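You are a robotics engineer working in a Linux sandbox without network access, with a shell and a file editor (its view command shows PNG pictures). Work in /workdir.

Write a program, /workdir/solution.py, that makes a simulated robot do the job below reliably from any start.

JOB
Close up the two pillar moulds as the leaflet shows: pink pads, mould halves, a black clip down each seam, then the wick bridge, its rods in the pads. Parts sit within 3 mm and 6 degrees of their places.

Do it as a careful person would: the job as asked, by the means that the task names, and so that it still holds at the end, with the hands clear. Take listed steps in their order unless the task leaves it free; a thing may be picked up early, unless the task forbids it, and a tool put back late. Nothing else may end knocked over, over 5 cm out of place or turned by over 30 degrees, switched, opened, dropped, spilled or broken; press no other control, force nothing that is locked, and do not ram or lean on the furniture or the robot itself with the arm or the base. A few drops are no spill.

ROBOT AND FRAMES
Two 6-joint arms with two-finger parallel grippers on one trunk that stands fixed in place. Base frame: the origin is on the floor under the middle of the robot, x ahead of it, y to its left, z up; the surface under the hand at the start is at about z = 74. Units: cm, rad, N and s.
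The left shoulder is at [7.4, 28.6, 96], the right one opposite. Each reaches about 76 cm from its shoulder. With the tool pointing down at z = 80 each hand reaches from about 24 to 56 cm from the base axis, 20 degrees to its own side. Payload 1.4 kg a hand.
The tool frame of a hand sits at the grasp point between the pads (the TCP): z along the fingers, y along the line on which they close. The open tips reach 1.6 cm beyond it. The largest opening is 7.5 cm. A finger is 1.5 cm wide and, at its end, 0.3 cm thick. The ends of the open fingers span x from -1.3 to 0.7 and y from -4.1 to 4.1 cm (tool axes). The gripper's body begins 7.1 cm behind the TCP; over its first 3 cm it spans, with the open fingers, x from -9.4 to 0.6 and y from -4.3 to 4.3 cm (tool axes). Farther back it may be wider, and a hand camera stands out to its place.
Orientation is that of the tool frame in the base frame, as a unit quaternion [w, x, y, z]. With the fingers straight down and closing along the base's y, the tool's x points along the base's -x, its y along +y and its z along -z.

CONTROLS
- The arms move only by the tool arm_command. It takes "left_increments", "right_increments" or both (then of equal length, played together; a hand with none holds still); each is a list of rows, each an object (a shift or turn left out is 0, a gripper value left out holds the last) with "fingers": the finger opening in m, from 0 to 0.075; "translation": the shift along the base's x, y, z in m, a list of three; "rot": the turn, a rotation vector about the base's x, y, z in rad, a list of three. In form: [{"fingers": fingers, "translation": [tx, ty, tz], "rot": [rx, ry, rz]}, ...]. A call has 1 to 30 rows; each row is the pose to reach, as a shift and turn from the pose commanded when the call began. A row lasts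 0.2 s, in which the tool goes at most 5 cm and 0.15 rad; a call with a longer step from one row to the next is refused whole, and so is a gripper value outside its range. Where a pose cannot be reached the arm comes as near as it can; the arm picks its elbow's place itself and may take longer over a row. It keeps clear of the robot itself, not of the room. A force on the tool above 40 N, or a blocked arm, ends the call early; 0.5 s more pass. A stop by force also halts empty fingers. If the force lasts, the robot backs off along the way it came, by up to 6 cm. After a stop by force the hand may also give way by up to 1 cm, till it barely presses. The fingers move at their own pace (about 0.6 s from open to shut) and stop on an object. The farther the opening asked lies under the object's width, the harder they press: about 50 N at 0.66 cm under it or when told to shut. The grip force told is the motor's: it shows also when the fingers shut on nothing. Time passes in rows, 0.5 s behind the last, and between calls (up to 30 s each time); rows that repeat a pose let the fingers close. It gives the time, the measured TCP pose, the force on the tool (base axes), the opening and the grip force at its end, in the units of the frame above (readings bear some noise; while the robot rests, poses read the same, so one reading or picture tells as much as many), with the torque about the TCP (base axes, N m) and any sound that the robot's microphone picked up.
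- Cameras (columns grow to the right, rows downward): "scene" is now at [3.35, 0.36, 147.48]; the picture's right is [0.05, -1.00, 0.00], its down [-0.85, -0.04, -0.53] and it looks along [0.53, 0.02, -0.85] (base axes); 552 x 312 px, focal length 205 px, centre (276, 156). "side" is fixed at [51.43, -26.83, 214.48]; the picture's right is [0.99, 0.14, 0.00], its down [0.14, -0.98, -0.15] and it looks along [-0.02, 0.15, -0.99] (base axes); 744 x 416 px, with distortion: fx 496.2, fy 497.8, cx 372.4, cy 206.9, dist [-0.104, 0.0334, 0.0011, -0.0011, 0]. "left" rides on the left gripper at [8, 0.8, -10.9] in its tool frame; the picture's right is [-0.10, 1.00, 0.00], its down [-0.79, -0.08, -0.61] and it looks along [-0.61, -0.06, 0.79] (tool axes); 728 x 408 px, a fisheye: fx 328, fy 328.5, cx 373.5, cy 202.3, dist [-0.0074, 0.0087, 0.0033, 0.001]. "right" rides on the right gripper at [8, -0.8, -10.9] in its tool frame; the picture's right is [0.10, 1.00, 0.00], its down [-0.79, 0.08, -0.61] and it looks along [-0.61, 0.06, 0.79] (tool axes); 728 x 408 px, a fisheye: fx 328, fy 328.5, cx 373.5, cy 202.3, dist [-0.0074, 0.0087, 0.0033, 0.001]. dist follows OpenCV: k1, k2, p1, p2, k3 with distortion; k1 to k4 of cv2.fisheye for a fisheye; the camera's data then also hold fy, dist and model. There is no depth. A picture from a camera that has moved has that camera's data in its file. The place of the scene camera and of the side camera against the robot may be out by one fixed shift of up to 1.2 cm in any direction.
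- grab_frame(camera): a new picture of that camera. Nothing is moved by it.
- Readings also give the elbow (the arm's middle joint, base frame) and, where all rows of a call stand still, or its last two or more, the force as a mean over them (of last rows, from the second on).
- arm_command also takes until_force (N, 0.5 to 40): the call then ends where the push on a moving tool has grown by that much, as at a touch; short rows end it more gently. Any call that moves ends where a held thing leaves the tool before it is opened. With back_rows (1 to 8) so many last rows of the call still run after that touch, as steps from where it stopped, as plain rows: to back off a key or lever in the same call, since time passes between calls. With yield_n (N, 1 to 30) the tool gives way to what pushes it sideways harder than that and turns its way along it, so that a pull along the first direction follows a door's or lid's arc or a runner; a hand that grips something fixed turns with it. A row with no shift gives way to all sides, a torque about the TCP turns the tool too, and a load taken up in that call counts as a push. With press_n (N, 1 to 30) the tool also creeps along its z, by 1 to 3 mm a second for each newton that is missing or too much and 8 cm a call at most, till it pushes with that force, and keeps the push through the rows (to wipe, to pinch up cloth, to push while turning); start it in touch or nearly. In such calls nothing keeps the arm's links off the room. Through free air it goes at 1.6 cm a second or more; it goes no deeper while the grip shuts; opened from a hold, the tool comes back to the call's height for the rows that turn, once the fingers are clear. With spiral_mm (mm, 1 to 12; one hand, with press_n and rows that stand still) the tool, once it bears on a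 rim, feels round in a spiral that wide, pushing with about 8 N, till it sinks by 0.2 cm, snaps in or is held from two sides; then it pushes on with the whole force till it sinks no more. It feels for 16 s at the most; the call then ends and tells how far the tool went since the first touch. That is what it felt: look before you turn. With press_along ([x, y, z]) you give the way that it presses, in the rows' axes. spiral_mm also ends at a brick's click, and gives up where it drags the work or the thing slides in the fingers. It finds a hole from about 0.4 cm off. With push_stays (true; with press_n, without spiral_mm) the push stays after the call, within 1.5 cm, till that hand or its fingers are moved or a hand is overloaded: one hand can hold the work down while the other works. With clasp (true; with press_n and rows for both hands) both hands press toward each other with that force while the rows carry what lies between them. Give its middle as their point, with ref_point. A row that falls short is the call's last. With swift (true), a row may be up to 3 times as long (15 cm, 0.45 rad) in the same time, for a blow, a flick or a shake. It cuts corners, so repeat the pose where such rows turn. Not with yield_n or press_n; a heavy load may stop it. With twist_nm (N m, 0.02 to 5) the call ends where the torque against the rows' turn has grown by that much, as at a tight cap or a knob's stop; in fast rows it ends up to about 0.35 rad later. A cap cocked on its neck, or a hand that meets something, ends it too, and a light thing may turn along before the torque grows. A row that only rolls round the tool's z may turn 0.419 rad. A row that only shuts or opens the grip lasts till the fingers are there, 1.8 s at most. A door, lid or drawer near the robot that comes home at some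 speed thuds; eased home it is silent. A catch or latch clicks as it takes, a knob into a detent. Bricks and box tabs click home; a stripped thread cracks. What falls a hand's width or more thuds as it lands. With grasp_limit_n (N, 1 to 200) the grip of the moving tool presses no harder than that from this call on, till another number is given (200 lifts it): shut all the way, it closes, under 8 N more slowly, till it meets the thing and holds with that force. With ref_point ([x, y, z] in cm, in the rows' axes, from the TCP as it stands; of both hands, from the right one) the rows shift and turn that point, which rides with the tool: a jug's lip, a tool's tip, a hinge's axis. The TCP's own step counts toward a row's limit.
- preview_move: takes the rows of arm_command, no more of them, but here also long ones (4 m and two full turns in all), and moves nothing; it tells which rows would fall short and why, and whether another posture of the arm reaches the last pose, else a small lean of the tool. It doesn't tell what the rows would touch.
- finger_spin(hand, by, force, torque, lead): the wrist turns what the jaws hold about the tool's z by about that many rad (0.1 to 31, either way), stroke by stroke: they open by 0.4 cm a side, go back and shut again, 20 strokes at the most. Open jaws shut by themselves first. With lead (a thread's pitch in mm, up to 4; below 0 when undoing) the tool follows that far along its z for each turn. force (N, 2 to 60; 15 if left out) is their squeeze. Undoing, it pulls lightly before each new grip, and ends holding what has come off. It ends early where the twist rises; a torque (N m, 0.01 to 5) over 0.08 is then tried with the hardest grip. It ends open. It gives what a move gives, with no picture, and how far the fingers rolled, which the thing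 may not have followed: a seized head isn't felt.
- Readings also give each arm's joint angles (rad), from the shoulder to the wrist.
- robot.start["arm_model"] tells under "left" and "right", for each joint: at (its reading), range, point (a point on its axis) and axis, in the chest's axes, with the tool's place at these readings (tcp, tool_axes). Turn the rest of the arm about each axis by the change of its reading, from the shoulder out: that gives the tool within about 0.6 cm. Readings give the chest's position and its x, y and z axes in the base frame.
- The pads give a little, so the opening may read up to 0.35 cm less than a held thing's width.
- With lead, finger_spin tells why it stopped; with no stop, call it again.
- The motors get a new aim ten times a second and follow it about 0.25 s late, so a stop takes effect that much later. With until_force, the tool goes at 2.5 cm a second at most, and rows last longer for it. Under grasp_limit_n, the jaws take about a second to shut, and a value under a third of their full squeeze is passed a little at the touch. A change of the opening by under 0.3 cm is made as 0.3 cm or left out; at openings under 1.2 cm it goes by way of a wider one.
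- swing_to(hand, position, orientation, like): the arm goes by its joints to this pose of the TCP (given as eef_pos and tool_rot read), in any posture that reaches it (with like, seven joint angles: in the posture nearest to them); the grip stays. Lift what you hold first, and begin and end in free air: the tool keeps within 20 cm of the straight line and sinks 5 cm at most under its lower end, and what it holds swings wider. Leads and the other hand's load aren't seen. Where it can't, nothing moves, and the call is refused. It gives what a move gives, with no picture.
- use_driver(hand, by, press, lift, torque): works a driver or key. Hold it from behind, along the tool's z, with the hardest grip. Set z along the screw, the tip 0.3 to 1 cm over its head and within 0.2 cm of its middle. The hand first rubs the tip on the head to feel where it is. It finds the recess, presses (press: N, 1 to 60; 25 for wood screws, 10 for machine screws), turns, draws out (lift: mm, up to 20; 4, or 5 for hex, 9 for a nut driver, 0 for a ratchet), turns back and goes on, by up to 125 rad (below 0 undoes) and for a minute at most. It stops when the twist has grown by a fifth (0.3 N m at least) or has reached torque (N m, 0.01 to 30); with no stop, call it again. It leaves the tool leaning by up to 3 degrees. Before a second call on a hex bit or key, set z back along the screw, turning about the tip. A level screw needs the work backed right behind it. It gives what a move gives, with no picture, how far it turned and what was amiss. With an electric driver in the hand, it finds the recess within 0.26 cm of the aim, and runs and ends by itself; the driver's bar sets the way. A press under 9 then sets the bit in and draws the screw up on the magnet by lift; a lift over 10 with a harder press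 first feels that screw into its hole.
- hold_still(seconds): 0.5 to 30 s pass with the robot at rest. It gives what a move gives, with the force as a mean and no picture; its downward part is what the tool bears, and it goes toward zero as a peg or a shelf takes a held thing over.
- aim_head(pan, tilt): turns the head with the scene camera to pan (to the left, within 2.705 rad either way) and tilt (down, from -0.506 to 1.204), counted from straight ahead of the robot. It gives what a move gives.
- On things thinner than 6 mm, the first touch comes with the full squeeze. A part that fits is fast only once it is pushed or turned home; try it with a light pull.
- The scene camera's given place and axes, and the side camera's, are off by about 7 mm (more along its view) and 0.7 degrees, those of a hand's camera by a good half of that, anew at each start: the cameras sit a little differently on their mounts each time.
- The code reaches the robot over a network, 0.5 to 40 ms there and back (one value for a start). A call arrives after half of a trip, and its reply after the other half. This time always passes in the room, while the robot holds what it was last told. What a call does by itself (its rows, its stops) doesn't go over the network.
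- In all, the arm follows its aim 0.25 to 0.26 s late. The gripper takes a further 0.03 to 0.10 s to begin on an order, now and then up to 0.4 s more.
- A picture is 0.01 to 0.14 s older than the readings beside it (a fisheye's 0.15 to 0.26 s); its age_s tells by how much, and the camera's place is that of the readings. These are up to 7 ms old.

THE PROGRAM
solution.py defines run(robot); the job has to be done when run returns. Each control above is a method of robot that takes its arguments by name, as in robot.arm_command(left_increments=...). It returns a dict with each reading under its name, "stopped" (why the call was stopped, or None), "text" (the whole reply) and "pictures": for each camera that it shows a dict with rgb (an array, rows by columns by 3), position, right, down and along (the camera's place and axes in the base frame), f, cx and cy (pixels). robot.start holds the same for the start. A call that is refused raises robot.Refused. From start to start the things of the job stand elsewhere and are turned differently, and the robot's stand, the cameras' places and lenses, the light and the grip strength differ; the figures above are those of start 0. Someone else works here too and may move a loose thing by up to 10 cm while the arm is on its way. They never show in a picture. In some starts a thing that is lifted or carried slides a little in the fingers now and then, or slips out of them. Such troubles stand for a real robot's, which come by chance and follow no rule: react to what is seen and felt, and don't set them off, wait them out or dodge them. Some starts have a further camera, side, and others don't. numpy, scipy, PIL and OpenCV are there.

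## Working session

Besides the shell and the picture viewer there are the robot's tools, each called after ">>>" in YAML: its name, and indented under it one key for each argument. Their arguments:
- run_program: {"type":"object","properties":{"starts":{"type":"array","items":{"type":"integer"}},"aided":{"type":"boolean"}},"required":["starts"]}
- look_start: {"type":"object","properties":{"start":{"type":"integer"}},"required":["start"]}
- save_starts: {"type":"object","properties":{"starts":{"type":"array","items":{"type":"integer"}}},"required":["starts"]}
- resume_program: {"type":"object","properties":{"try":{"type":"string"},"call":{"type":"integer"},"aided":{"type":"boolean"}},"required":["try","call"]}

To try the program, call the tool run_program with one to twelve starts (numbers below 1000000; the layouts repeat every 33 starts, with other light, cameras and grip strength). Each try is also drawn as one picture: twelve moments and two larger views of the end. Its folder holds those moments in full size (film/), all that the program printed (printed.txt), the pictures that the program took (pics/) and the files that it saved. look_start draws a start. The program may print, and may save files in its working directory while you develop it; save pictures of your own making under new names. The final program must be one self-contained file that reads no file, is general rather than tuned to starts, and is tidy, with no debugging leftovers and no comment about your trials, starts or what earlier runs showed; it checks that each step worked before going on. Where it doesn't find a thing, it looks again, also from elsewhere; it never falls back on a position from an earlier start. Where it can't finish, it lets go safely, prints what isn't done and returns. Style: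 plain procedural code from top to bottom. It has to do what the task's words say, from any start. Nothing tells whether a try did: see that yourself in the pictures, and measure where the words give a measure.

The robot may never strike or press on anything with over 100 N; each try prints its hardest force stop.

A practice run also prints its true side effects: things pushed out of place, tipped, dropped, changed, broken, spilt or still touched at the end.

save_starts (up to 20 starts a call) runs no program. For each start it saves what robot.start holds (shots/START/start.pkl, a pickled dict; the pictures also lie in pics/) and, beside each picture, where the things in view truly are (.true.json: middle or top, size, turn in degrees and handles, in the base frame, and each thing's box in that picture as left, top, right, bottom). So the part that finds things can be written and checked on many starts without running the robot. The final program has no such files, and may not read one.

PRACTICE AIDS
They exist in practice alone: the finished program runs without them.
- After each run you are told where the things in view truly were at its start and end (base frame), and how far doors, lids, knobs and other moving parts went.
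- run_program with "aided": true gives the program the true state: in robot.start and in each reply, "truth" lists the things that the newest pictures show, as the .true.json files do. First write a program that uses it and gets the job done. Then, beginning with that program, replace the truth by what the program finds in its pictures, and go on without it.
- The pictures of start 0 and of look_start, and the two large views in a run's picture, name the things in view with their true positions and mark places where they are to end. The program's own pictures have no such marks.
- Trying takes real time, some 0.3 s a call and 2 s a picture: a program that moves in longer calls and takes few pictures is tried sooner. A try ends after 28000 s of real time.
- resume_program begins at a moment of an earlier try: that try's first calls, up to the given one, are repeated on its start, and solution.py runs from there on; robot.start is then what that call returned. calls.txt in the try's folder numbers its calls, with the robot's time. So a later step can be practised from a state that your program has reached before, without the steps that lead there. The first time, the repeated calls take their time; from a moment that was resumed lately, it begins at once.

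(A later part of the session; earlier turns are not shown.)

>>> run_program:
  starts: [133,135,125,3,5,8,12,17,19,27,29,31]

```text
start 133: the program ran to its end; ended at 85 s after 40 calls; force stops 0; side effects: none; picture: runs/027_start133/film.png
truly, at the start (base frame, cm): pillar mould base middle [54.4, -20.5, 75.2], turned -135.0 degrees; six-sided floor pad middle [72.2, -5.3, 75.2], turned 3.0 degrees; six-sided mould half middle [56.7, 0.7, 78.5], turned 95.0 degrees; six-sided mould half middle [76.5, -14.1, 78.5], turned -110.0 degrees; square floor pad middle [34.0, -35.5, 75.2], turned 150.0 degrees; square mould half middle [62.5, -34.4, 78.5], turned -113.0 degrees; square mould half middle [45.2, -12.2, 78.5], turned 5.0 degrees; seam clip middle [29.0, -55.5, 76.2], turned -39.0 degrees; seam clip middle [36.7, -29.5, 76.2], turned 37.0 degrees; seam clip middle [51.8, -55.9, 76.2], turned 33.0 degrees; seam clip middle [43.1, -35.0, 76.2], turned 17.0 degrees; wick bridge middle [75.2, 11.9, 79.7], turned -37.0 degrees; yellow square pillar middle [56.6, -69.3, 77.6], turned -84.0 degrees
truly, at the end (base frame, cm): pillar mould base middle [54.4, -20.5, 75.2], turned -135.0 degrees; six-sided floor pad middle [72.2, -5.3, 75.2], turned 3.0 degrees; six-sided mould half middle [39.9, -49.4, 78.5], turned 120.0 degrees; six-sided mould half middle [76.5, -14.1, 78.5], turned -110.0 degrees; square floor pad middle [34.0, -35.5, 75.2], turned 150.0 degrees; square mould half middle [62.5, -34.4, 78.5], turned -113.0 degrees; square mould half middle [45.2, -12.2, 78.5], turned 5.0 degrees; seam clip middle [29.0, -55.5, 76.2], turned -39.0 degrees; seam clip middle [36.7, -29.5, 76.2], turned 37.0 degrees; seam clip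 middle [51.8, -55.9, 76.2], turned 33.0 degrees; seam clip middle [43.1, -35.0, 76.2], turned 17.0 degrees; wick bridge middle [75.2, 11.9, 79.7], turned -37.0 degrees
six-sided pad: no grip reaches it
six-sided pad: no grip reaches it
six-sided pad: no grip reaches it
six-sided pad: no grip reaches it
six-sided pad: no grip reaches it
six-sided pad: no grip reaches it
Not done: six-sided pad, square pad, rear six-sided half, rear square half, front six-sided half, front square half, six-sided mould's inner clip, square mould's inner clip, six-sided mould's outer clip, square mould's outer clip, wick bridge

start 135: the program ran to its end; ended at 878 s after 544 calls; force stops 0; side effects: none; picture: runs/027_start135/film.png
truly, at the start (base frame, cm): pillar mould base middle [46.4, -20.1, 75.2], turned 88.0 degrees; six-sided floor pad middle [38.9, 11.4, 75.2], turned -44.0 degrees; six-sided mould half middle [46.8, 11.4, 78.5], turned -92.0 degrees; six-sided mould half middle [50.6, 31.8, 78.5], turned -163.0 degrees; square floor pad middle [28.7, -24.1, 75.2], turned -49.0 degrees; square mould half middle [63.7, -53.9, 78.5], turned 105.0 degrees; square mould half middle [61.8, -41.0, 78.5], turned -154.0 degrees; seam clip middle [36.7, -12.9, 76.2], turned 108.0 degrees; seam clip middle [47.8, -39.5, 76.2], turned 143.0 degrees; seam clip middle [37.3, -42.0, 76.2], turned 75.0 degrees; seam clip middle [38.8, -49.7, 76.2], turned -104.0 degrees; wick bridge middle [46.3, 24.5, 79.7], turned 0.0 degrees; rod block middle [46.3, 24.4, 76.0], turned 0.0 degrees
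truly, at the end (base frame, cm): pillar mould base middle [46.4, -20.1, 75.2], turned 88.0 degrees; six-sided floor pad middle [46.1, -26.9, 76.2], turned -152.0 degrees; six-sided mould half middle [44.9, -26.9, 80.1], turned 88.0 degrees; six-sided mould half middle [47.4, -27.0, 80.1], turned -92.0 degrees; square floor pad middle [46.7, -13.3, 76.2], turned -2.0 degrees; square mould half middle [48.3, -13.4, 80.1], turned -92.0 degrees; square mould half middle [45.0, -13.3, 80.1], turned 88.0 degrees; seam clip middle [46.2, -22.2, 82.8], turned 88.0 degrees; seam clip middle [46.5, -18.2, 82.8], turned -92.0 degrees; seam clip middle [46.9, -8.6, 82.8], turned 88.0 degrees; seam clip middle [46.0, -31.8, 82.8], turned -92.0 degrees; wick bridge middle [46.4, -20.1, 81.2], turned -92.0 degrees; rod block middle [46.2, 24.4, 76.0], turned 0.0 degrees
(forced) six-sided mould's inner clip: it doesn't sit right
(forced) square mould's inner clip: it doesn't sit right
Both moulds are closed up.

start 125: the program ran to its end; ended at 736 s after 472 calls; force stops 0; side effects: none; picture: runs/027_start125/film.png
truly, at the start (base frame, cm): pillar mould base middle [34.1, 4.2, 75.2], turned -81.0 degrees; six-sided floor pad middle [37.9, 26.6, 75.2], turned 83.0 degrees; six-sided mould half middle [52.2, -0.1, 78.5], turned 124.0 degrees; six-sided mould half middle [50.6, 20.4, 78.5], turned 45.0 degrees; square floor pad middle [59.8, -11.5, 75.2], turned -65.0 degrees; square mould half middle [39.2, -19.4, 78.5], turned -27.0 degrees; square mould half middle [41.3, -33.4, 78.5], turned 109.0 degrees; seam clip middle [27.3, -31.7, 76.2], turned -159.0 degrees; seam clip middle [49.9, -10.3, 76.2], turned -13.0 degrees; seam clip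 middle [48.7, -29.0, 76.2], turned -75.0 degrees; seam clip middle [30.2, -40.7, 76.2], turned -105.0 degrees; wick bridge middle [50.2, 38.1, 79.7], turned 31.0 degrees
truly, at the end (base frame, cm): pillar mould base middle [34.1, 4.2, 75.2], turned -81.0 degrees; six-sided floor pad middle [33.1, 10.9, 76.2], turned 99.0 degrees; six-sided mould half middle [31.8, 10.8, 80.1], turned 99.0 degrees; six-sided mould half middle [34.3, 11.2, 80.1], turned -81.0 degrees; square floor pad middle [35.2, -2.6, 76.2], turned -81.0 degrees; square mould half middle [36.8, -2.3, 80.1], turned -81.0 degrees; square mould half middle [33.6, -2.8, 80.1], turned 99.0 degrees; seam clip middle [32.3, 15.7, 82.8], turned 99.0 degrees; seam clip middle [33.9, 6.3, 82.8], turned -80.0 degrees; seam clip middle [34.5, 2.2, 82.8], turned 99.0 degrees; seam clip middle [35.9, -7.3, 82.8], turned -83.0 degrees; wick bridge middle [34.1, 4.1, 81.2], turned -81.0 degrees; rod block middle [50.2, 38.0, 76.0], turned 31.0 degrees
(forced) six-sided mould's inner clip: it doesn't sit right
(forced) square mould's inner clip: it doesn't sit right
Both moulds are closed up.

start 3: the program ran to its end; ended at 866 s after 512 calls; force stops 0; side effects: none; picture: runs/027_start3/film.png
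truly, at the start (base frame, cm): pillar mould base middle [46.4, -20.1, 75.2], turned 88.0 degrees; six-sided floor pad middle [38.9, 11.4, 75.2], turned -44.0 degrees; six-sided mould half middle [46.8, 11.4, 78.5], turned -92.0 degrees; six-sided mould half middle [50.6, 31.8, 78.5], turned -163.0 degrees; square floor pad middle [28.7, -24.1, 75.2], turned -49.0 degrees; square mould half middle [63.7, -53.9, 78.5], turned 105.0 degrees; square mould half middle [61.8, -41.0, 78.5], turned -154.0 degrees; seam clip middle [36.7, -12.9, 76.2], turned 108.0 degrees; seam clip middle [47.8, -39.5, 76.2], turned 143.0 degrees; seam clip middle [37.3, -42.0, 76.2], turned 75.0 degrees; seam clip middle [38.8, -49.7, 76.2], turned -104.0 degrees; wick bridge middle [46.3, 24.5, 79.7], turned 0.0 degrees; rod block middle [46.3, 24.4, 76.0], turned 0.0 degrees
truly, at the end (base frame, cm): pillar mould base middle [46.4, -20.1, 75.2], turned 88.0 degrees; six-sided floor pad middle [46.1, -26.9, 76.2], turned -152.0 degrees; six-sided mould half middle [44.9, -26.9, 80.1], turned 88.0 degrees; six-sided mould half middle [47.4, -27.0, 80.1], turned -92.0 degrees; square floor pad middle [46.7, -13.4, 76.2], turned -2.0 degrees; square mould half middle [48.3, -13.4, 80.1], turned -92.0 degrees; square mould half middle [45.0, -13.3, 80.1], turned 88.0 degrees; seam clip middle [46.3, -22.1, 82.8], turned 88.0 degrees; seam clip middle [46.5, -18.2, 82.8], turned -93.0 degrees; seam clip middle [46.9, -8.6, 82.8], turned 88.0 degrees; seam clip middle [46.0, -31.8, 82.8], turned -92.0 degrees; wick bridge middle [46.4, -20.3, 81.2], turned -92.0 degrees; rod block middle [46.1, 24.4, 76.0], turned 0.0 degrees
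six-sided pad: FORCED drop of pad6
six-sided pad: the part slipped out of the fingers
Both moulds are closed up.

start 5: the program ran to its end; ended at 654 s after 390 calls; force stops 0; side effects: none; picture: runs/027_start5/film.png
truly, at the start (base frame, cm): pillar mould base middle [37.3, 1.4, 75.2], turned 72.0 degrees; six-sided floor pad middle [23.0, 7.7, 75.2], turned -34.0 degrees; six-sided mould half middle [38.3, 23.3, 78.5], turned -115.0 degrees; six-sided mould half middle [53.8, 20.0, 78.5], turned -41.0 degrees; square floor pad middle [22.5, -7.1, 75.2], turned 124.0 degrees; square mould half middle [50.3, -39.8, 78.5], turned -102.0 degrees; square mould half middle [53.7, -10.0, 78.5], turned -55.0 degrees; seam clip middle [50.5, -28.6, 76.2], turned 55.0 degrees; seam clip middle [22.0, -28.4, 76.2], turned -45.0 degrees; seam clip middle [53.2, -23.5, 76.2], turned -140.0 degrees; seam clip middle [37.2, -45.7, 76.2], turned 3.0 degrees; wick bridge middle [42.6, 36.8, 79.7], turned 0.0 degrees; rod block middle [42.6, 36.7, 76.0], turned 0.0 degrees; leaflet middle [71.0, -2.6, 87.3], turned -91.0 degrees
truly, at the end (base frame, cm): pillar mould base middle [37.3, 1.4, 75.2], turned 72.0 degrees; six-sided floor pad middle [35.1, -5.1, 76.2], turned 12.0 degrees; six-sided mould half middle [34.0, -4.7, 80.1], turned 72.0 degrees; six-sided mould half middle [36.3, -5.5, 80.1], turned -108.0 degrees; square floor pad middle [39.4, 7.9, 76.2], turned 72.0 degrees; square mould half middle [41.0, 7.4, 80.1], turned -108.0 degrees; square mould half middle [37.9, 8.4, 80.1], turned 72.0 degrees; seam clip middle [36.7, -0.6, 82.8], turned 72.0 degrees; seam clip middle [33.7, -9.7, 82.8], turned -108.0 degrees; seam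 clip middle [38.0, 3.4, 82.8], turned -108.0 degrees; seam clip middle [41.0, 12.5, 82.8], turned 71.0 degrees; wick bridge middle [37.2, 1.5, 81.2], turned -108.0 degrees; rod block middle [42.6, 36.7, 76.0], turned 0.0 degrees
square pad: FORCED drop of pad4
square pad: the part slipped out of the fingers
square pad: something has been moved
Both moulds are closed up.

start 8: the program ran to its end; ended at 1062 s after 619 calls; force stops 0; side effects: none; picture: runs/027_start8/film.png
truly, at the start (base frame, cm): pillar mould base middle [48.6, 6.1, 75.2], turned -172.0 degrees; six-sided floor pad middle [53.7, 27.7, 75.2], turned 179.0 degrees; six-sided mould half middle [71.4, 16.6, 78.5], turned -67.0 degrees; six-sided mould half middle [48.0, 20.3, 78.5], turned 161.0 degrees; square floor pad middle [42.5, -11.4, 75.2], turned 179.0 degrees; square mould half middle [56.4, -20.6, 78.5], turned 3.0 degrees; square mould half middle [68.1, -1.6, 78.5], turned 108.0 degrees; seam clip middle [47.3, -5.5, 76.2], turned -100.0 degrees; seam clip middle [60.4, -9.9, 76.2], turned 23.0 degrees; seam clip middle [42.7, -19.5, 76.2], turned -151.0 degrees; seam clip middle [56.1, -35.3, 76.2], turned -78.0 degrees; wick bridge middle [54.6, 48.8, 79.7], turned 7.0 degrees; rod block middle [54.6, 48.7, 76.0], turned 7.0 degrees
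truly, at the end (base frame, cm): pillar mould base middle [48.6, 6.1, 75.2], turned -172.0 degrees; six-sided floor pad middle [55.3, 7.0, 76.2], turned -173.0 degrees; six-sided mould half middle [55.2, 8.2, 80.1], turned 7.0 degrees; six-sided mould half middle [55.5, 5.8, 80.1], turned -173.0 degrees; square floor pad middle [41.9, 5.1, 76.2], turned -172.0 degrees; square mould half middle [41.7, 6.7, 80.1], turned 8.0 degrees; square mould half middle [42.1, 3.5, 80.1], turned -172.0 degrees; seam clip middle [50.6, 6.4, 82.8], turned -176.0 degrees; seam clip middle [46.7, 5.8, 82.8], turned 8.0 degrees; seam clip middle [60.1, 7.6, 82.8], turned 7.0 degrees; seam clip middle [37.2, 4.4, 82.8], turned -172.0 degrees; wick bridge middle [92.0, 63.5, 74.8], turned -167.0 degrees; rod block middle [54.5, 48.6, 76.0], turned 7.0 degrees
six-sided pad: something has been moved
rear square half: the hand meets something
wick bridge: FORCED drop of bridge
wick bridge: the part slipped out of the fingers
wick bridge: no bridge is to be seen
wick bridge: no bridge is to be seen
wick bridge: no bridge is to be seen
Not done: wick bridge

start 12: the program ran to its end; ended at 907 s after 493 calls; force stops 0; side effects: none; picture: runs/027_start12/film.png
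truly, at the start (base frame, cm): pillar mould base middle [36.6, 9.7, 75.2], turned 47.0 degrees; six-sided floor pad middle [42.7, 32.0, 75.2], turned 159.0 degrees; six-sided mould half middle [61.8, 25.1, 78.5], turned 42.0 degrees; six-sided mould half middle [57.1, 10.9, 78.5], turned -70.0 degrees; square floor pad middle [29.2, -13.0, 75.2], turned 71.0 degrees; square mould half middle [49.1, -10.6, 78.5], turned 85.0 degrees; square mould half middle [52.1, -19.7, 78.5], turned 11.0 degrees; seam clip middle [44.6, -29.0, 76.2], turned 112.0 degrees; seam clip middle [39.4, -27.0, 76.2], turned -46.0 degrees; seam clip middle [53.8, -37.8, 76.2], turned -68.0 degrees; seam clip middle [52.8, -0.4, 76.2], turned -171.0 degrees; wick bridge middle [41.1, 46.4, 79.7], turned 9.0 degrees; rod block middle [41.2, 46.3, 76.0], turned 9.0 degrees
truly, at the end (base frame, cm): pillar mould base middle [36.6, 9.7, 75.2], turned 47.0 degrees; six-sided floor pad middle [31.9, 4.8, 76.2], turned -13.0 degrees; six-sided mould half middle [32.8, 3.9, 80.1], turned -133.0 degrees; six-sided mould half middle [31.0, 5.6, 80.1], turned 47.0 degrees; square floor pad middle [41.3, 14.7, 76.2], turned 136.0 degrees; square mould half middle [40.1, 15.7, 80.1], turned 46.0 degrees; square mould half middle [42.5, 13.5, 80.1], turned -134.0 degrees; seam clip middle [28.7, 1.3, 82.8], turned -133.0 degrees; seam clip middle [38.0, 11.1, 82.8], turned -133.0 degrees; seam clip middle [44.7, 18.1, 82.8], turned 46.0 degrees; seam clip middle [35.3, 8.2, 82.8], turned 47.0 degrees; wick bridge middle [36.7, 9.8, 81.2], turned 46.0 degrees; rod block middle [41.1, 46.3, 76.0], turned 9.0 degrees
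wick bridge: FORCED drop of bridge
wick bridge: the part slipped out of the fingers
Both moulds are closed up.

start 17: the program ran to its end; ended at 792 s after 442 calls; force stops 0; side effects: none; picture: runs/027_start17/film.png
truly, at the start (base frame, cm): pillar mould base middle [44.9, -4.1, 75.2], turned 1.0 degrees; six-sided floor pad middle [53.4, 15.7, 75.2], turned -11.0 degrees; six-sided mould half middle [65.8, 8.4, 78.5], turned -70.0 degrees; six-sided mould half middle [53.4, 24.3, 78.5], turned 162.0 degrees; square floor pad middle [67.0, -19.9, 75.2], turned 157.0 degrees; square mould half middle [47.5, -27.3, 78.5], turned 110.0 degrees; square mould half middle [36.4, -38.3, 78.5], turned 143.0 degrees; seam clip middle [53.2, -25.8, 76.2], turned 89.0 degrees; seam clip middle [63.2, -28.8, 76.2], turned -25.0 degrees; seam clip middle [48.1, -13.5, 76.2], turned -69.0 degrees; seam clip middle [32.7, -27.8, 76.2], turned 85.0 degrees; wick bridge middle [51.7, 44.9, 79.7], turned 28.0 degrees
truly, at the end (base frame, cm): pillar mould base middle [44.9, -4.1, 75.2], turned 1.0 degrees; six-sided floor pad middle [38.1, -4.2, 76.2], turned 121.0 degrees; six-sided mould half middle [38.1, -3.0, 80.1], turned 1.0 degrees; six-sided mould half middle [38.1, -5.5, 80.1], turned -179.0 degrees; square floor pad middle [51.7, -4.0, 76.2], turned 91.0 degrees; square mould half middle [51.7, -2.4, 80.1], turned 1.0 degrees; square mould half middle [51.8, -5.7, 80.1], turned -179.0 degrees; seam clip middle [46.9, -4.2, 82.8], turned -176.0 degrees; seam clip middle [56.6, -3.9, 82.8], turned 1.0 degrees; seam clip middle [43.0, -4.2, 82.8], turned 1.0 degrees; seam clip middle [33.4, -4.4, 82.8], turned -179.0 degrees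; wick bridge middle [44.8, -4.1, 81.2], turned 1.0 degrees; rod block middle [51.7, 44.8, 76.0], turned 28.0 degrees
six-sided mould's inner clip: FORCED drop of clip
six-sided mould's inner clip: the part slipped out of the fingers
six-sided mould's inner clip: something has been moved
Both moulds are closed up.

start 19: the program ran to its end; ended at 786 s after 481 calls; force stops 0; side effects: none; picture: runs/027_start19/film.png
truly, at the start (base frame, cm): pillar mould base middle [52.0, 5.1, 75.2], turned -98.0 degrees; six-sided floor pad middle [38.0, 20.4, 75.2], turned -10.0 degrees; six-sided mould half middle [42.8, 32.4, 78.5], turned 87.0 degrees; six-sided mould half middle [52.9, 27.0, 78.5], turned 142.0 degrees; square floor pad middle [34.4, 3.9, 75.2], turned -121.0 degrees; square mould half middle [52.9, -37.7, 78.5], turned 123.0 degrees; square mould half middle [45.1, -14.2, 78.5], turned -173.0 degrees; seam clip middle [53.0, -20.3, 76.2], turned 127.0 degrees; seam clip middle [43.3, -24.8, 76.2], turned 140.0 degrees; seam clip middle [38.2, -24.2, 76.2], turned -18.0 degrees; seam clip middle [64.3, -19.6, 76.2], turned -159.0 degrees; wick bridge middle [54.3, 44.5, 79.7], turned 2.0 degrees; rod block middle [54.3, 44.4, 76.0], turned 2.0 degrees
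truly, at the end (base frame, cm): pillar mould base middle [52.0, 5.1, 75.2], turned -98.0 degrees; six-sided mould half middle [51.8, 12.0, 80.1], turned 81.0 degrees; six-sided mould half middle [54.2, 11.7, 80.1], turned -99.0 degrees; square floor pad middle [51.0, -1.6, 76.2], turned 171.0 degrees; square mould half middle [49.4, -1.3, 80.1], turned 82.0 degrees; square mould half middle [52.6, -1.8, 80.1], turned 81.0 degrees; seam clip middle [52.3, 7.0, 82.8], turned -99.0 degrees; seam clip middle [53.8, 16.6, 82.8], turned 81.0 degrees; seam clip middle [50.3, -6.3, 82.8], turned -98.0 degrees; seam clip middle [51.7, 3.2, 82.8], turned 82.0 degrees; wick bridge middle [51.9, 5.0, 81.2], turned -98.0 degrees; rod block middle [54.2, 44.4, 76.0], turned 2.0 degrees
rear square half: FORCED drop of half4
rear square half: the part slipped out of the fingers
Both moulds are closed up.

start 27: the program ran to its end; ended at 1010 s after 529 calls; force stops 0; side effects: none; picture: runs/027_start27/film.png
truly, at the start (base frame, cm): pillar mould base middle [51.4, 4.5, 75.2], turned -144.0 degrees; six-sided floor pad middle [39.1, 48.8, 75.2], turned 26.0 degrees; six-sided mould half middle [52.2, 20.4, 78.5], turned 178.0 degrees; six-sided mould half middle [62.7, 30.4, 78.5], turned -39.0 degrees; square floor pad middle [31.5, -4.1, 75.2], turned 47.0 degrees; square mould half middle [51.0, -43.3, 78.5], turned 144.0 degrees; square mould half middle [32.8, -15.9, 78.5], turned -94.0 degrees; seam clip middle [37.9, -33.0, 76.2], turned -145.0 degrees; seam clip middle [47.8, -18.1, 76.2], turned -105.0 degrees; seam clip middle [31.8, -27.4, 76.2], turned -135.0 degrees; seam clip middle [57.6, -25.7, 76.2], turned 53.0 degrees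; wick bridge middle [38.3, 31.6, 79.7], turned -24.0 degrees; rod block middle [38.2, 31.5, 76.0], turned -24.0 degrees
truly, at the end (base frame, cm): pillar mould base middle [51.4, 4.5, 75.2], turned -144.0 degrees; six-sided floor pad middle [56.9, 8.5, 76.2], turned -84.0 degrees; six-sided mould half middle [57.6, 7.5, 80.1], turned -143.0 degrees; six-sided mould half middle [56.2, 9.5, 80.1], turned 37.0 degrees; square floor pad middle [45.8, 0.5, 76.2], turned -54.0 degrees; square mould half middle [44.9, 1.8, 80.1], turned 36.0 degrees; square mould half middle [46.8, -0.9, 80.1], turned -144.0 degrees; seam clip middle [60.8, 11.3, 82.8], turned 37.0 degrees; seam clip middle [53.1, 5.6, 82.8], turned -143.0 degrees; seam clip middle [42.0, -2.4, 82.8], turned -144.0 degrees; seam clip middle [49.8, 3.3, 82.8], turned 36.0 degrees; wick bridge middle [51.3, 4.4, 81.2], turned -144.0 degrees; rod block middle [37.7, 29.9, 76.0], turned -35.0 degrees
six-sided pad: FORCED drop of pad6
six-sided pad: the part slipped out of the fingers
six-sided pad: something has been moved
Both moulds are closed up.

start 29: the program ran to its end; ended at 786 s after 437 calls; force stops 0; side effects: none; picture: runs/027_start29/film.png
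truly, at the start (base frame, cm): pillar mould base middle [34.5, 8.4, 75.2], turned 80.0 degrees; six-sided floor pad middle [27.7, 34.9, 75.2], turned -129.0 degrees; six-sided mould half middle [21.1, -2.7, 78.5], turned -112.0 degrees; six-sided mould half middle [53.2, 26.3, 78.5], turned -167.0 degrees; square floor pad middle [42.4, -42.1, 75.2], turned 46.0 degrees; square mould half middle [51.8, -10.7, 78.5], turned 156.0 degrees; square mould half middle [50.5, 7.0, 78.5], turned -102.0 degrees; seam clip middle [41.1, -17.6, 76.2], turned 92.0 degrees; seam clip middle [63.5, -20.3, 76.2], turned 125.0 degrees; seam clip middle [35.5, -32.0, 76.2], turned -163.0 degrees; seam clip middle [34.3, -27.1, 76.2], turned -145.0 degrees; wick bridge middle [46.3, 39.4, 79.7], turned -21.0 degrees; rod block middle [46.2, 39.3, 76.0], turned -21.0 degrees; leaflet middle [73.8, 7.4, 87.3], turned -91.0 degrees
truly, at the end (base frame, cm): pillar mould base middle [34.5, 8.4, 75.2], turned 80.0 degrees; six-sided floor pad middle [33.3, 1.7, 76.2], turned -160.0 degrees; six-sided mould half middle [32.1, 1.9, 80.1], turned 80.0 degrees; six-sided mould half middle [34.5, 1.5, 80.1], turned -100.0 degrees; square floor pad middle [35.6, 15.1, 76.2], turned 80.0 degrees; square mould half middle [37.2, 14.8, 80.1], turned -100.0 degrees; square mould half middle [34.0, 15.4, 80.1], turned 80.0 degrees; seam clip middle [34.1, 6.4, 82.8], turned 80.0 degrees; seam clip middle [36.5, 19.8, 82.8], turned 80.0 degrees; seam clip middle [32.5, -3.1, 82.8], turned -100.0 degrees; seam clip middle [34.9, 10.4, 82.8], turned -100.0 degrees; wick bridge middle [34.4, 8.4, 81.2], turned -100.0 degrees; rod block middle [46.2, 39.3, 76.0], turned -21.0 degrees
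six-sided mould's inner clip: FORCED drop of clip
six-sided mould's inner clip: the part slipped out of the fingers
Both moulds are closed up.

start 31: the program ran to its end; ended at 861 s after 529 calls; force stops 0; side effects: none; picture: runs/027_start31/film.png
truly, at the start (base frame, cm): pillar mould base middle [48.7, -0.9, 75.2], turned 16.0 degrees; six-sided floor pad middle [37.1, 13.7, 75.2], turned 82.0 degrees; six-sided mould half middle [48.0, 17.5, 78.5], turned 83.0 degrees; six-sided mould half middle [61.2, 17.3, 78.5], turned -69.0 degrees; square floor pad middle [59.1, -34.9, 75.2], turned -175.0 degrees; square mould half middle [49.1, -41.3, 78.5], turned 11.0 degrees; square mould half middle [59.4, -19.0, 78.5], turned 102.0 degrees; seam clip middle [39.5, -22.9, 76.2], turned 18.0 degrees; seam clip middle [36.6, -55.7, 76.2], turned -3.0 degrees; seam clip middle [46.3, -13.2, 76.2], turned 36.0 degrees; seam clip middle [48.5, -53.4, 76.2], turned -8.0 degrees; wick bridge middle [52.3, 29.5, 79.7], turned -19.0 degrees; rod block middle [52.2, 29.4, 76.0], turned -19.0 degrees
truly, at the end (base frame, cm): pillar mould base middle [48.7, -0.9, 75.2], turned 16.0 degrees; six-sided floor pad middle [42.1, -2.7, 76.2], turned -103.0 degrees; six-sided mould half middle [41.8, -1.5, 80.1], turned 17.0 degrees; six-sided mould half middle [42.5, -3.9, 80.1], turned -163.0 degrees; square floor pad middle [55.2, 1.0, 76.2], turned -74.0 degrees; square mould half middle [55.7, -0.6, 80.1], turned -164.0 degrees; square mould half middle [54.7, 2.6, 80.1], turned 16.0 degrees; seam clip middle [50.5, -0.4, 82.8], turned -164.0 degrees; seam clip middle [46.8, -1.4, 82.8], turned 17.0 degrees; seam clip middle [37.6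, -4.1, 82.8], turned -163.0 degrees; wick bridge middle [48.7, -0.9, 81.2], turned 16.0 degrees; rod block middle [52.2, 29.4, 76.0], turned -19.0 degrees
rear six-sided half: FORCED drop of half6
rear six-sided half: the part slipped out of the fingers
Both moulds are closed up.
```

```bash
cd /workdir; ls; ls dev dev/src; wc -l dev/src/* solution.py; ls runs | tail -20
```

```text
__pycache__
dev
pics
runs
shots
solution.py
start0
v
dev:
ba.pkl
ba.py
ba_run.py
build.py
cl.py
col.pkl
drops.py
e1.py
e2.py
e3.py
e4.py
e5.py
e6.py
e7.py
e8.py
ed.py
end020.txt
endcheck.py
endfit.py
endnom.py
ev.sh
ev2.sh
eye.py
fin.py
final_019.py
fing.pkl
fing.py
h.py
lag.pkl
lay.py
lv.py
mall.sh
mfall.py
mock.py
mont.py
mv.py
ph0.pkl
ph1.pkl
raw.py
rp.py
rq.py
s1.txt
s2.txt
s_box.txt
s_unread.txt
seat_013.pkl
seat_014.pkl
seat_015.pkl
seat_016.pkl
seat_017.pkl
seat_018.pkl
seat_026.pkl
seat_old.txt
short.pkl
slot0.pkl
slot1.pkl
smoke.py
src
src_v1
src_v2
src_v3
src_v4
src_v5
src_v6
src_v7
src_v8
src_v9
t.py
t_abl.py
t_blk.py
t_br.py
t_br2.py
t_clip.py
t_clip2.py
t_clue.py
t_col.py
t_eye0.py
t_eye1.py
t_full.py
t_held.py
t_hint.py
t_hole.py
t_lag.py
t_lie.py
t_lift.py
t_loc0.py
t_meet.py
t_mo.py
t_mv.py
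t_ph.py
t_ph2.py
t_pitch.py
t_plan.py
t_re.py
t_rec.py
t_rep.py
t_rod.py
t_search.py
t_seat.py
t_seat2.py
t_seat3.py
t_short.py
t_slid.py
t_slot.py
t_slot2.py
t_stand.py
t_stat.py
t_survey.py
t_sv2.py
t_sv3.py
t_tilts.py
t_wall.py
tail.py
top.py
tr.sh
v_seat.py
why.py
x1.py
x_base.py
x_play.py
x_rel.py
x_wig.py

dev/src:
1_geometry.py
2_shapes.py
3_bodies.py
4_vision.py
5_search.py
6_track.py
7_motion.py
8_plan.py
9_job.py
   131 dev/src/1_geometry.py
   159 dev/src/2_shapes.py
   112 dev/src/3_bodies.py
   270 dev/src/4_vision.py
   228 dev/src/5_search.py
   241 dev/src/6_track.py
   193 dev/src/7_motion.py
   284 dev/src/8_plan.py
   572 dev/src/9_job.py
  2281 solution.py
  4471 total
025_start132
025_start133
025_start134
025_start135
026_start116
026_start125
026_start129
026_start135
027_start12
027_start125
027_start133
027_start135
027_start17
027_start19
027_start27
027_start29
027_start3
027_start31
027_start5
027_start8
```

```bash
cd /workdir; cat runs/027_start133/trace.txt | cut -c1-250 | head -150; cat runs/027_start133/printed.txt | head -50
```

```text
[0 p-1 t0] JOB six-sided pad
[0 p-1 t0] DROPS []
[4 p0 t8] search base 0.96 [ 55.7 -21.2  74. ]
[4 p0 t8] search block 1.25 [77.2 11.6 74. ]
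[4 p0 t8] search pad4 1.15 [ 34.9 -36.   74. ]
[4 p0 t8] search pad6 1.09 [74.  -5.9 74. ]
[4 p0 t8] search half6 1.24 [ 77.3 -14.3  74. ]
[4 p0 t8] search half6 1.2 [59.4  0.5 74. ]
[4 p0 t8] search half4 1.01 [ 46.5 -14.1  74. ]
[4 p0 t8] search half4 0.99 [ 62.5 -34.7  74. ]
[4 p0 t8] search unread clip 1.05 [ 52.9 -57.1  74. ]
[4 p0 t8] search unread clip 1.05 [ 29.6 -56.2  74. ]
[4 p0 t8] search unread clip 1.03 [ 37.6 -29.9  74. ]
[4 p0 t8] search unread clip 1.02 [ 44.1 -35.6  74. ]
[4 p0 t8] plan pad6 loose left tilt -28 extra 0.0 cost inf direct inf pick inf seat 2.32 None
[6 p1 t16] search pad6 0.94 [73.4 -5.8 74. ]
[6 p1 t16] SETBACK no grip reaches it 
[6 p1 t16] JOB six-sided pad
[6 p1 t16] plan pad6 loose left tilt -28 extra 0.0 cost inf direct inf pick inf seat 2.36 None
[9 p2 t25] search pad6 0.9 [73.4 -5.9 74. ]
[9 p2 t25] SETBACK no grip reaches it 
[9 p2 t25] JOB six-sided pad
[9 p2 t25] plan pad6 loose right tilt 56 extra 4.0 cost 17.35 direct 26.81 pick 11.15 seat 2.36 [ 50. -44.]
[9 p2 t25] set aside half6 [59.  0.]
[9 p2 t25] JOB six-sided pad
[9 p2 t25] plan half6 loose right tilt 36 extra 0.0 cost 3.58 direct inf pick 0.07 seat 0.85 [ 42. -49.]
[11 p3 t31] hole 0.5452142953872681 nan
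[13 p4 t34] hole 0.5354070663452148 nan
[13 p4 t34]   miss [-0.   0.   2.6] [-0.5  1.4  1.1] [ 0.2 -0.3  0.3]
[15 p5 t36] hole 0.47059357166290283 nan
[15 p5 t36]   miss [-0.  0.  0.] [-0.7 -0.5 -0.7] [-0.3  0.1  0.1]
[16 p5 t38] closed 0.21
[18 p6 t40] hole 0.5222753286361694 nan
[18 p6 t40] JOB six-sided pad
[18 p6 t40] plan half6 held right tilt 0 extra 0.0 cost 2.97 direct inf pick 0.0 seat 0.85 [ 42. -49.]
[20 p7 t46] stripe 21 [ 2. -1.  0.  0.  0.  0.] [0. 0. 0. 0. 0. 0.]
[20 p7 t46] stripe 23 [2. 0. 0. 0. 0. 0.] [0. 0. 0. 0. 0. 0.]
[22 p8 t48] stripe 21 [ 2. -1.  0.  0.  0.  0.] [ 2. -1. -1. -1. -1.  0.]
[22 p8 t48] stripe 23 [2. 0. 0. 0. 0. 0.] [ 2. -1. -1. -1. -1.  0.]
[22 p8 t48] reconsider half6 18 104 0.95 104 0.95 0.91 0.2 0
[22 p8 t48]   miss [0.  0.  0.7] [ 0.3 -2.2 -0.7] [-0.1 -0.1 -0. ]
[27 p9 t55] stripe 21 [ 2. -1.  0.  0.  0.  0.] [ 3. -1. -1. -1. -1.  0.]
[27 p9 t55] stripe 23 [2. 0. 0. 0. 0. 0.] [ 3. -1. -1. -1. -1.  0.]
[27 p9 t55] JOB six-sided pad
[27 p9 t55] plan pad6 loose left tilt -28 extra 0.0 cost inf direct inf pick inf seat 2.36 None
[29 p10 t60] search pad6 0.86 [73.6 -5.9 74. ]
[29 p10 t60] reconsider half4 17 46 0.93 47 0.94 0.54 0.1 1
[29 p10 t60] SETBACK no grip reaches it 
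[29 p10 t60] JOB six-sided pad
[29 p10 t60] plan pad6 loose left tilt -28 extra 0.0 cost inf direct inf pick inf seat 2.36 None
[31 p11 t63] search pad6 0.84 [73.6 -5.9 74. ]
[31 p11 t63] hole 0.8792470693588257 nan
[31 p11 t63] reconsider half4 19 77 0.76 77 0.77 0.67 0.0 0
[31 p11 t63] SETBACK no grip reaches it 
[31 p11 t63] JOB six-sided pad
[31 p11 t63] plan pad6 loose left tilt -28 extra 0.0 cost inf direct inf pick inf seat 2.36 None
[35 p12 t75] search pad6 0.87 [73.5 -5.9 74. ]
[35 p12 t75] hole 0.6899778842926025 nan
[35 p12 t75] SETBACK no grip reaches it 
[35 p12 t75] JOB six-sided pad
[35 p12 t75] plan pad6 loose left tilt -28 extra 0.0 cost inf direct inf pick inf seat 2.36 None
[37 p13 t78] search pad6 0.84 [73.5 -5.8 74. ]
[37 p13 t78] SETBACK no grip reaches it 
[40 p14 t85] stripe 21 [0. 0. 0. 0. 0. 0.] [ 3. -1. -1. -1. -1.  0.]
[40 p14 t85] 
[40 p14 t85] END cpu 13.303458897
six-sided pad: no grip reaches it
six-sided pad: no grip reaches it
six-sided pad: no grip reaches it
six-sided pad: no grip reaches it
six-sided pad: no grip reaches it
six-sided pad: no grip reaches it
Not done: six-sided pad, square pad, rear six-sided half, rear square half, front six-sided half, front square half, six-sided mould's inner clip, square mould's inner clip, six-sided mould's outer clip, square mould's outer clip, wick bridge
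```

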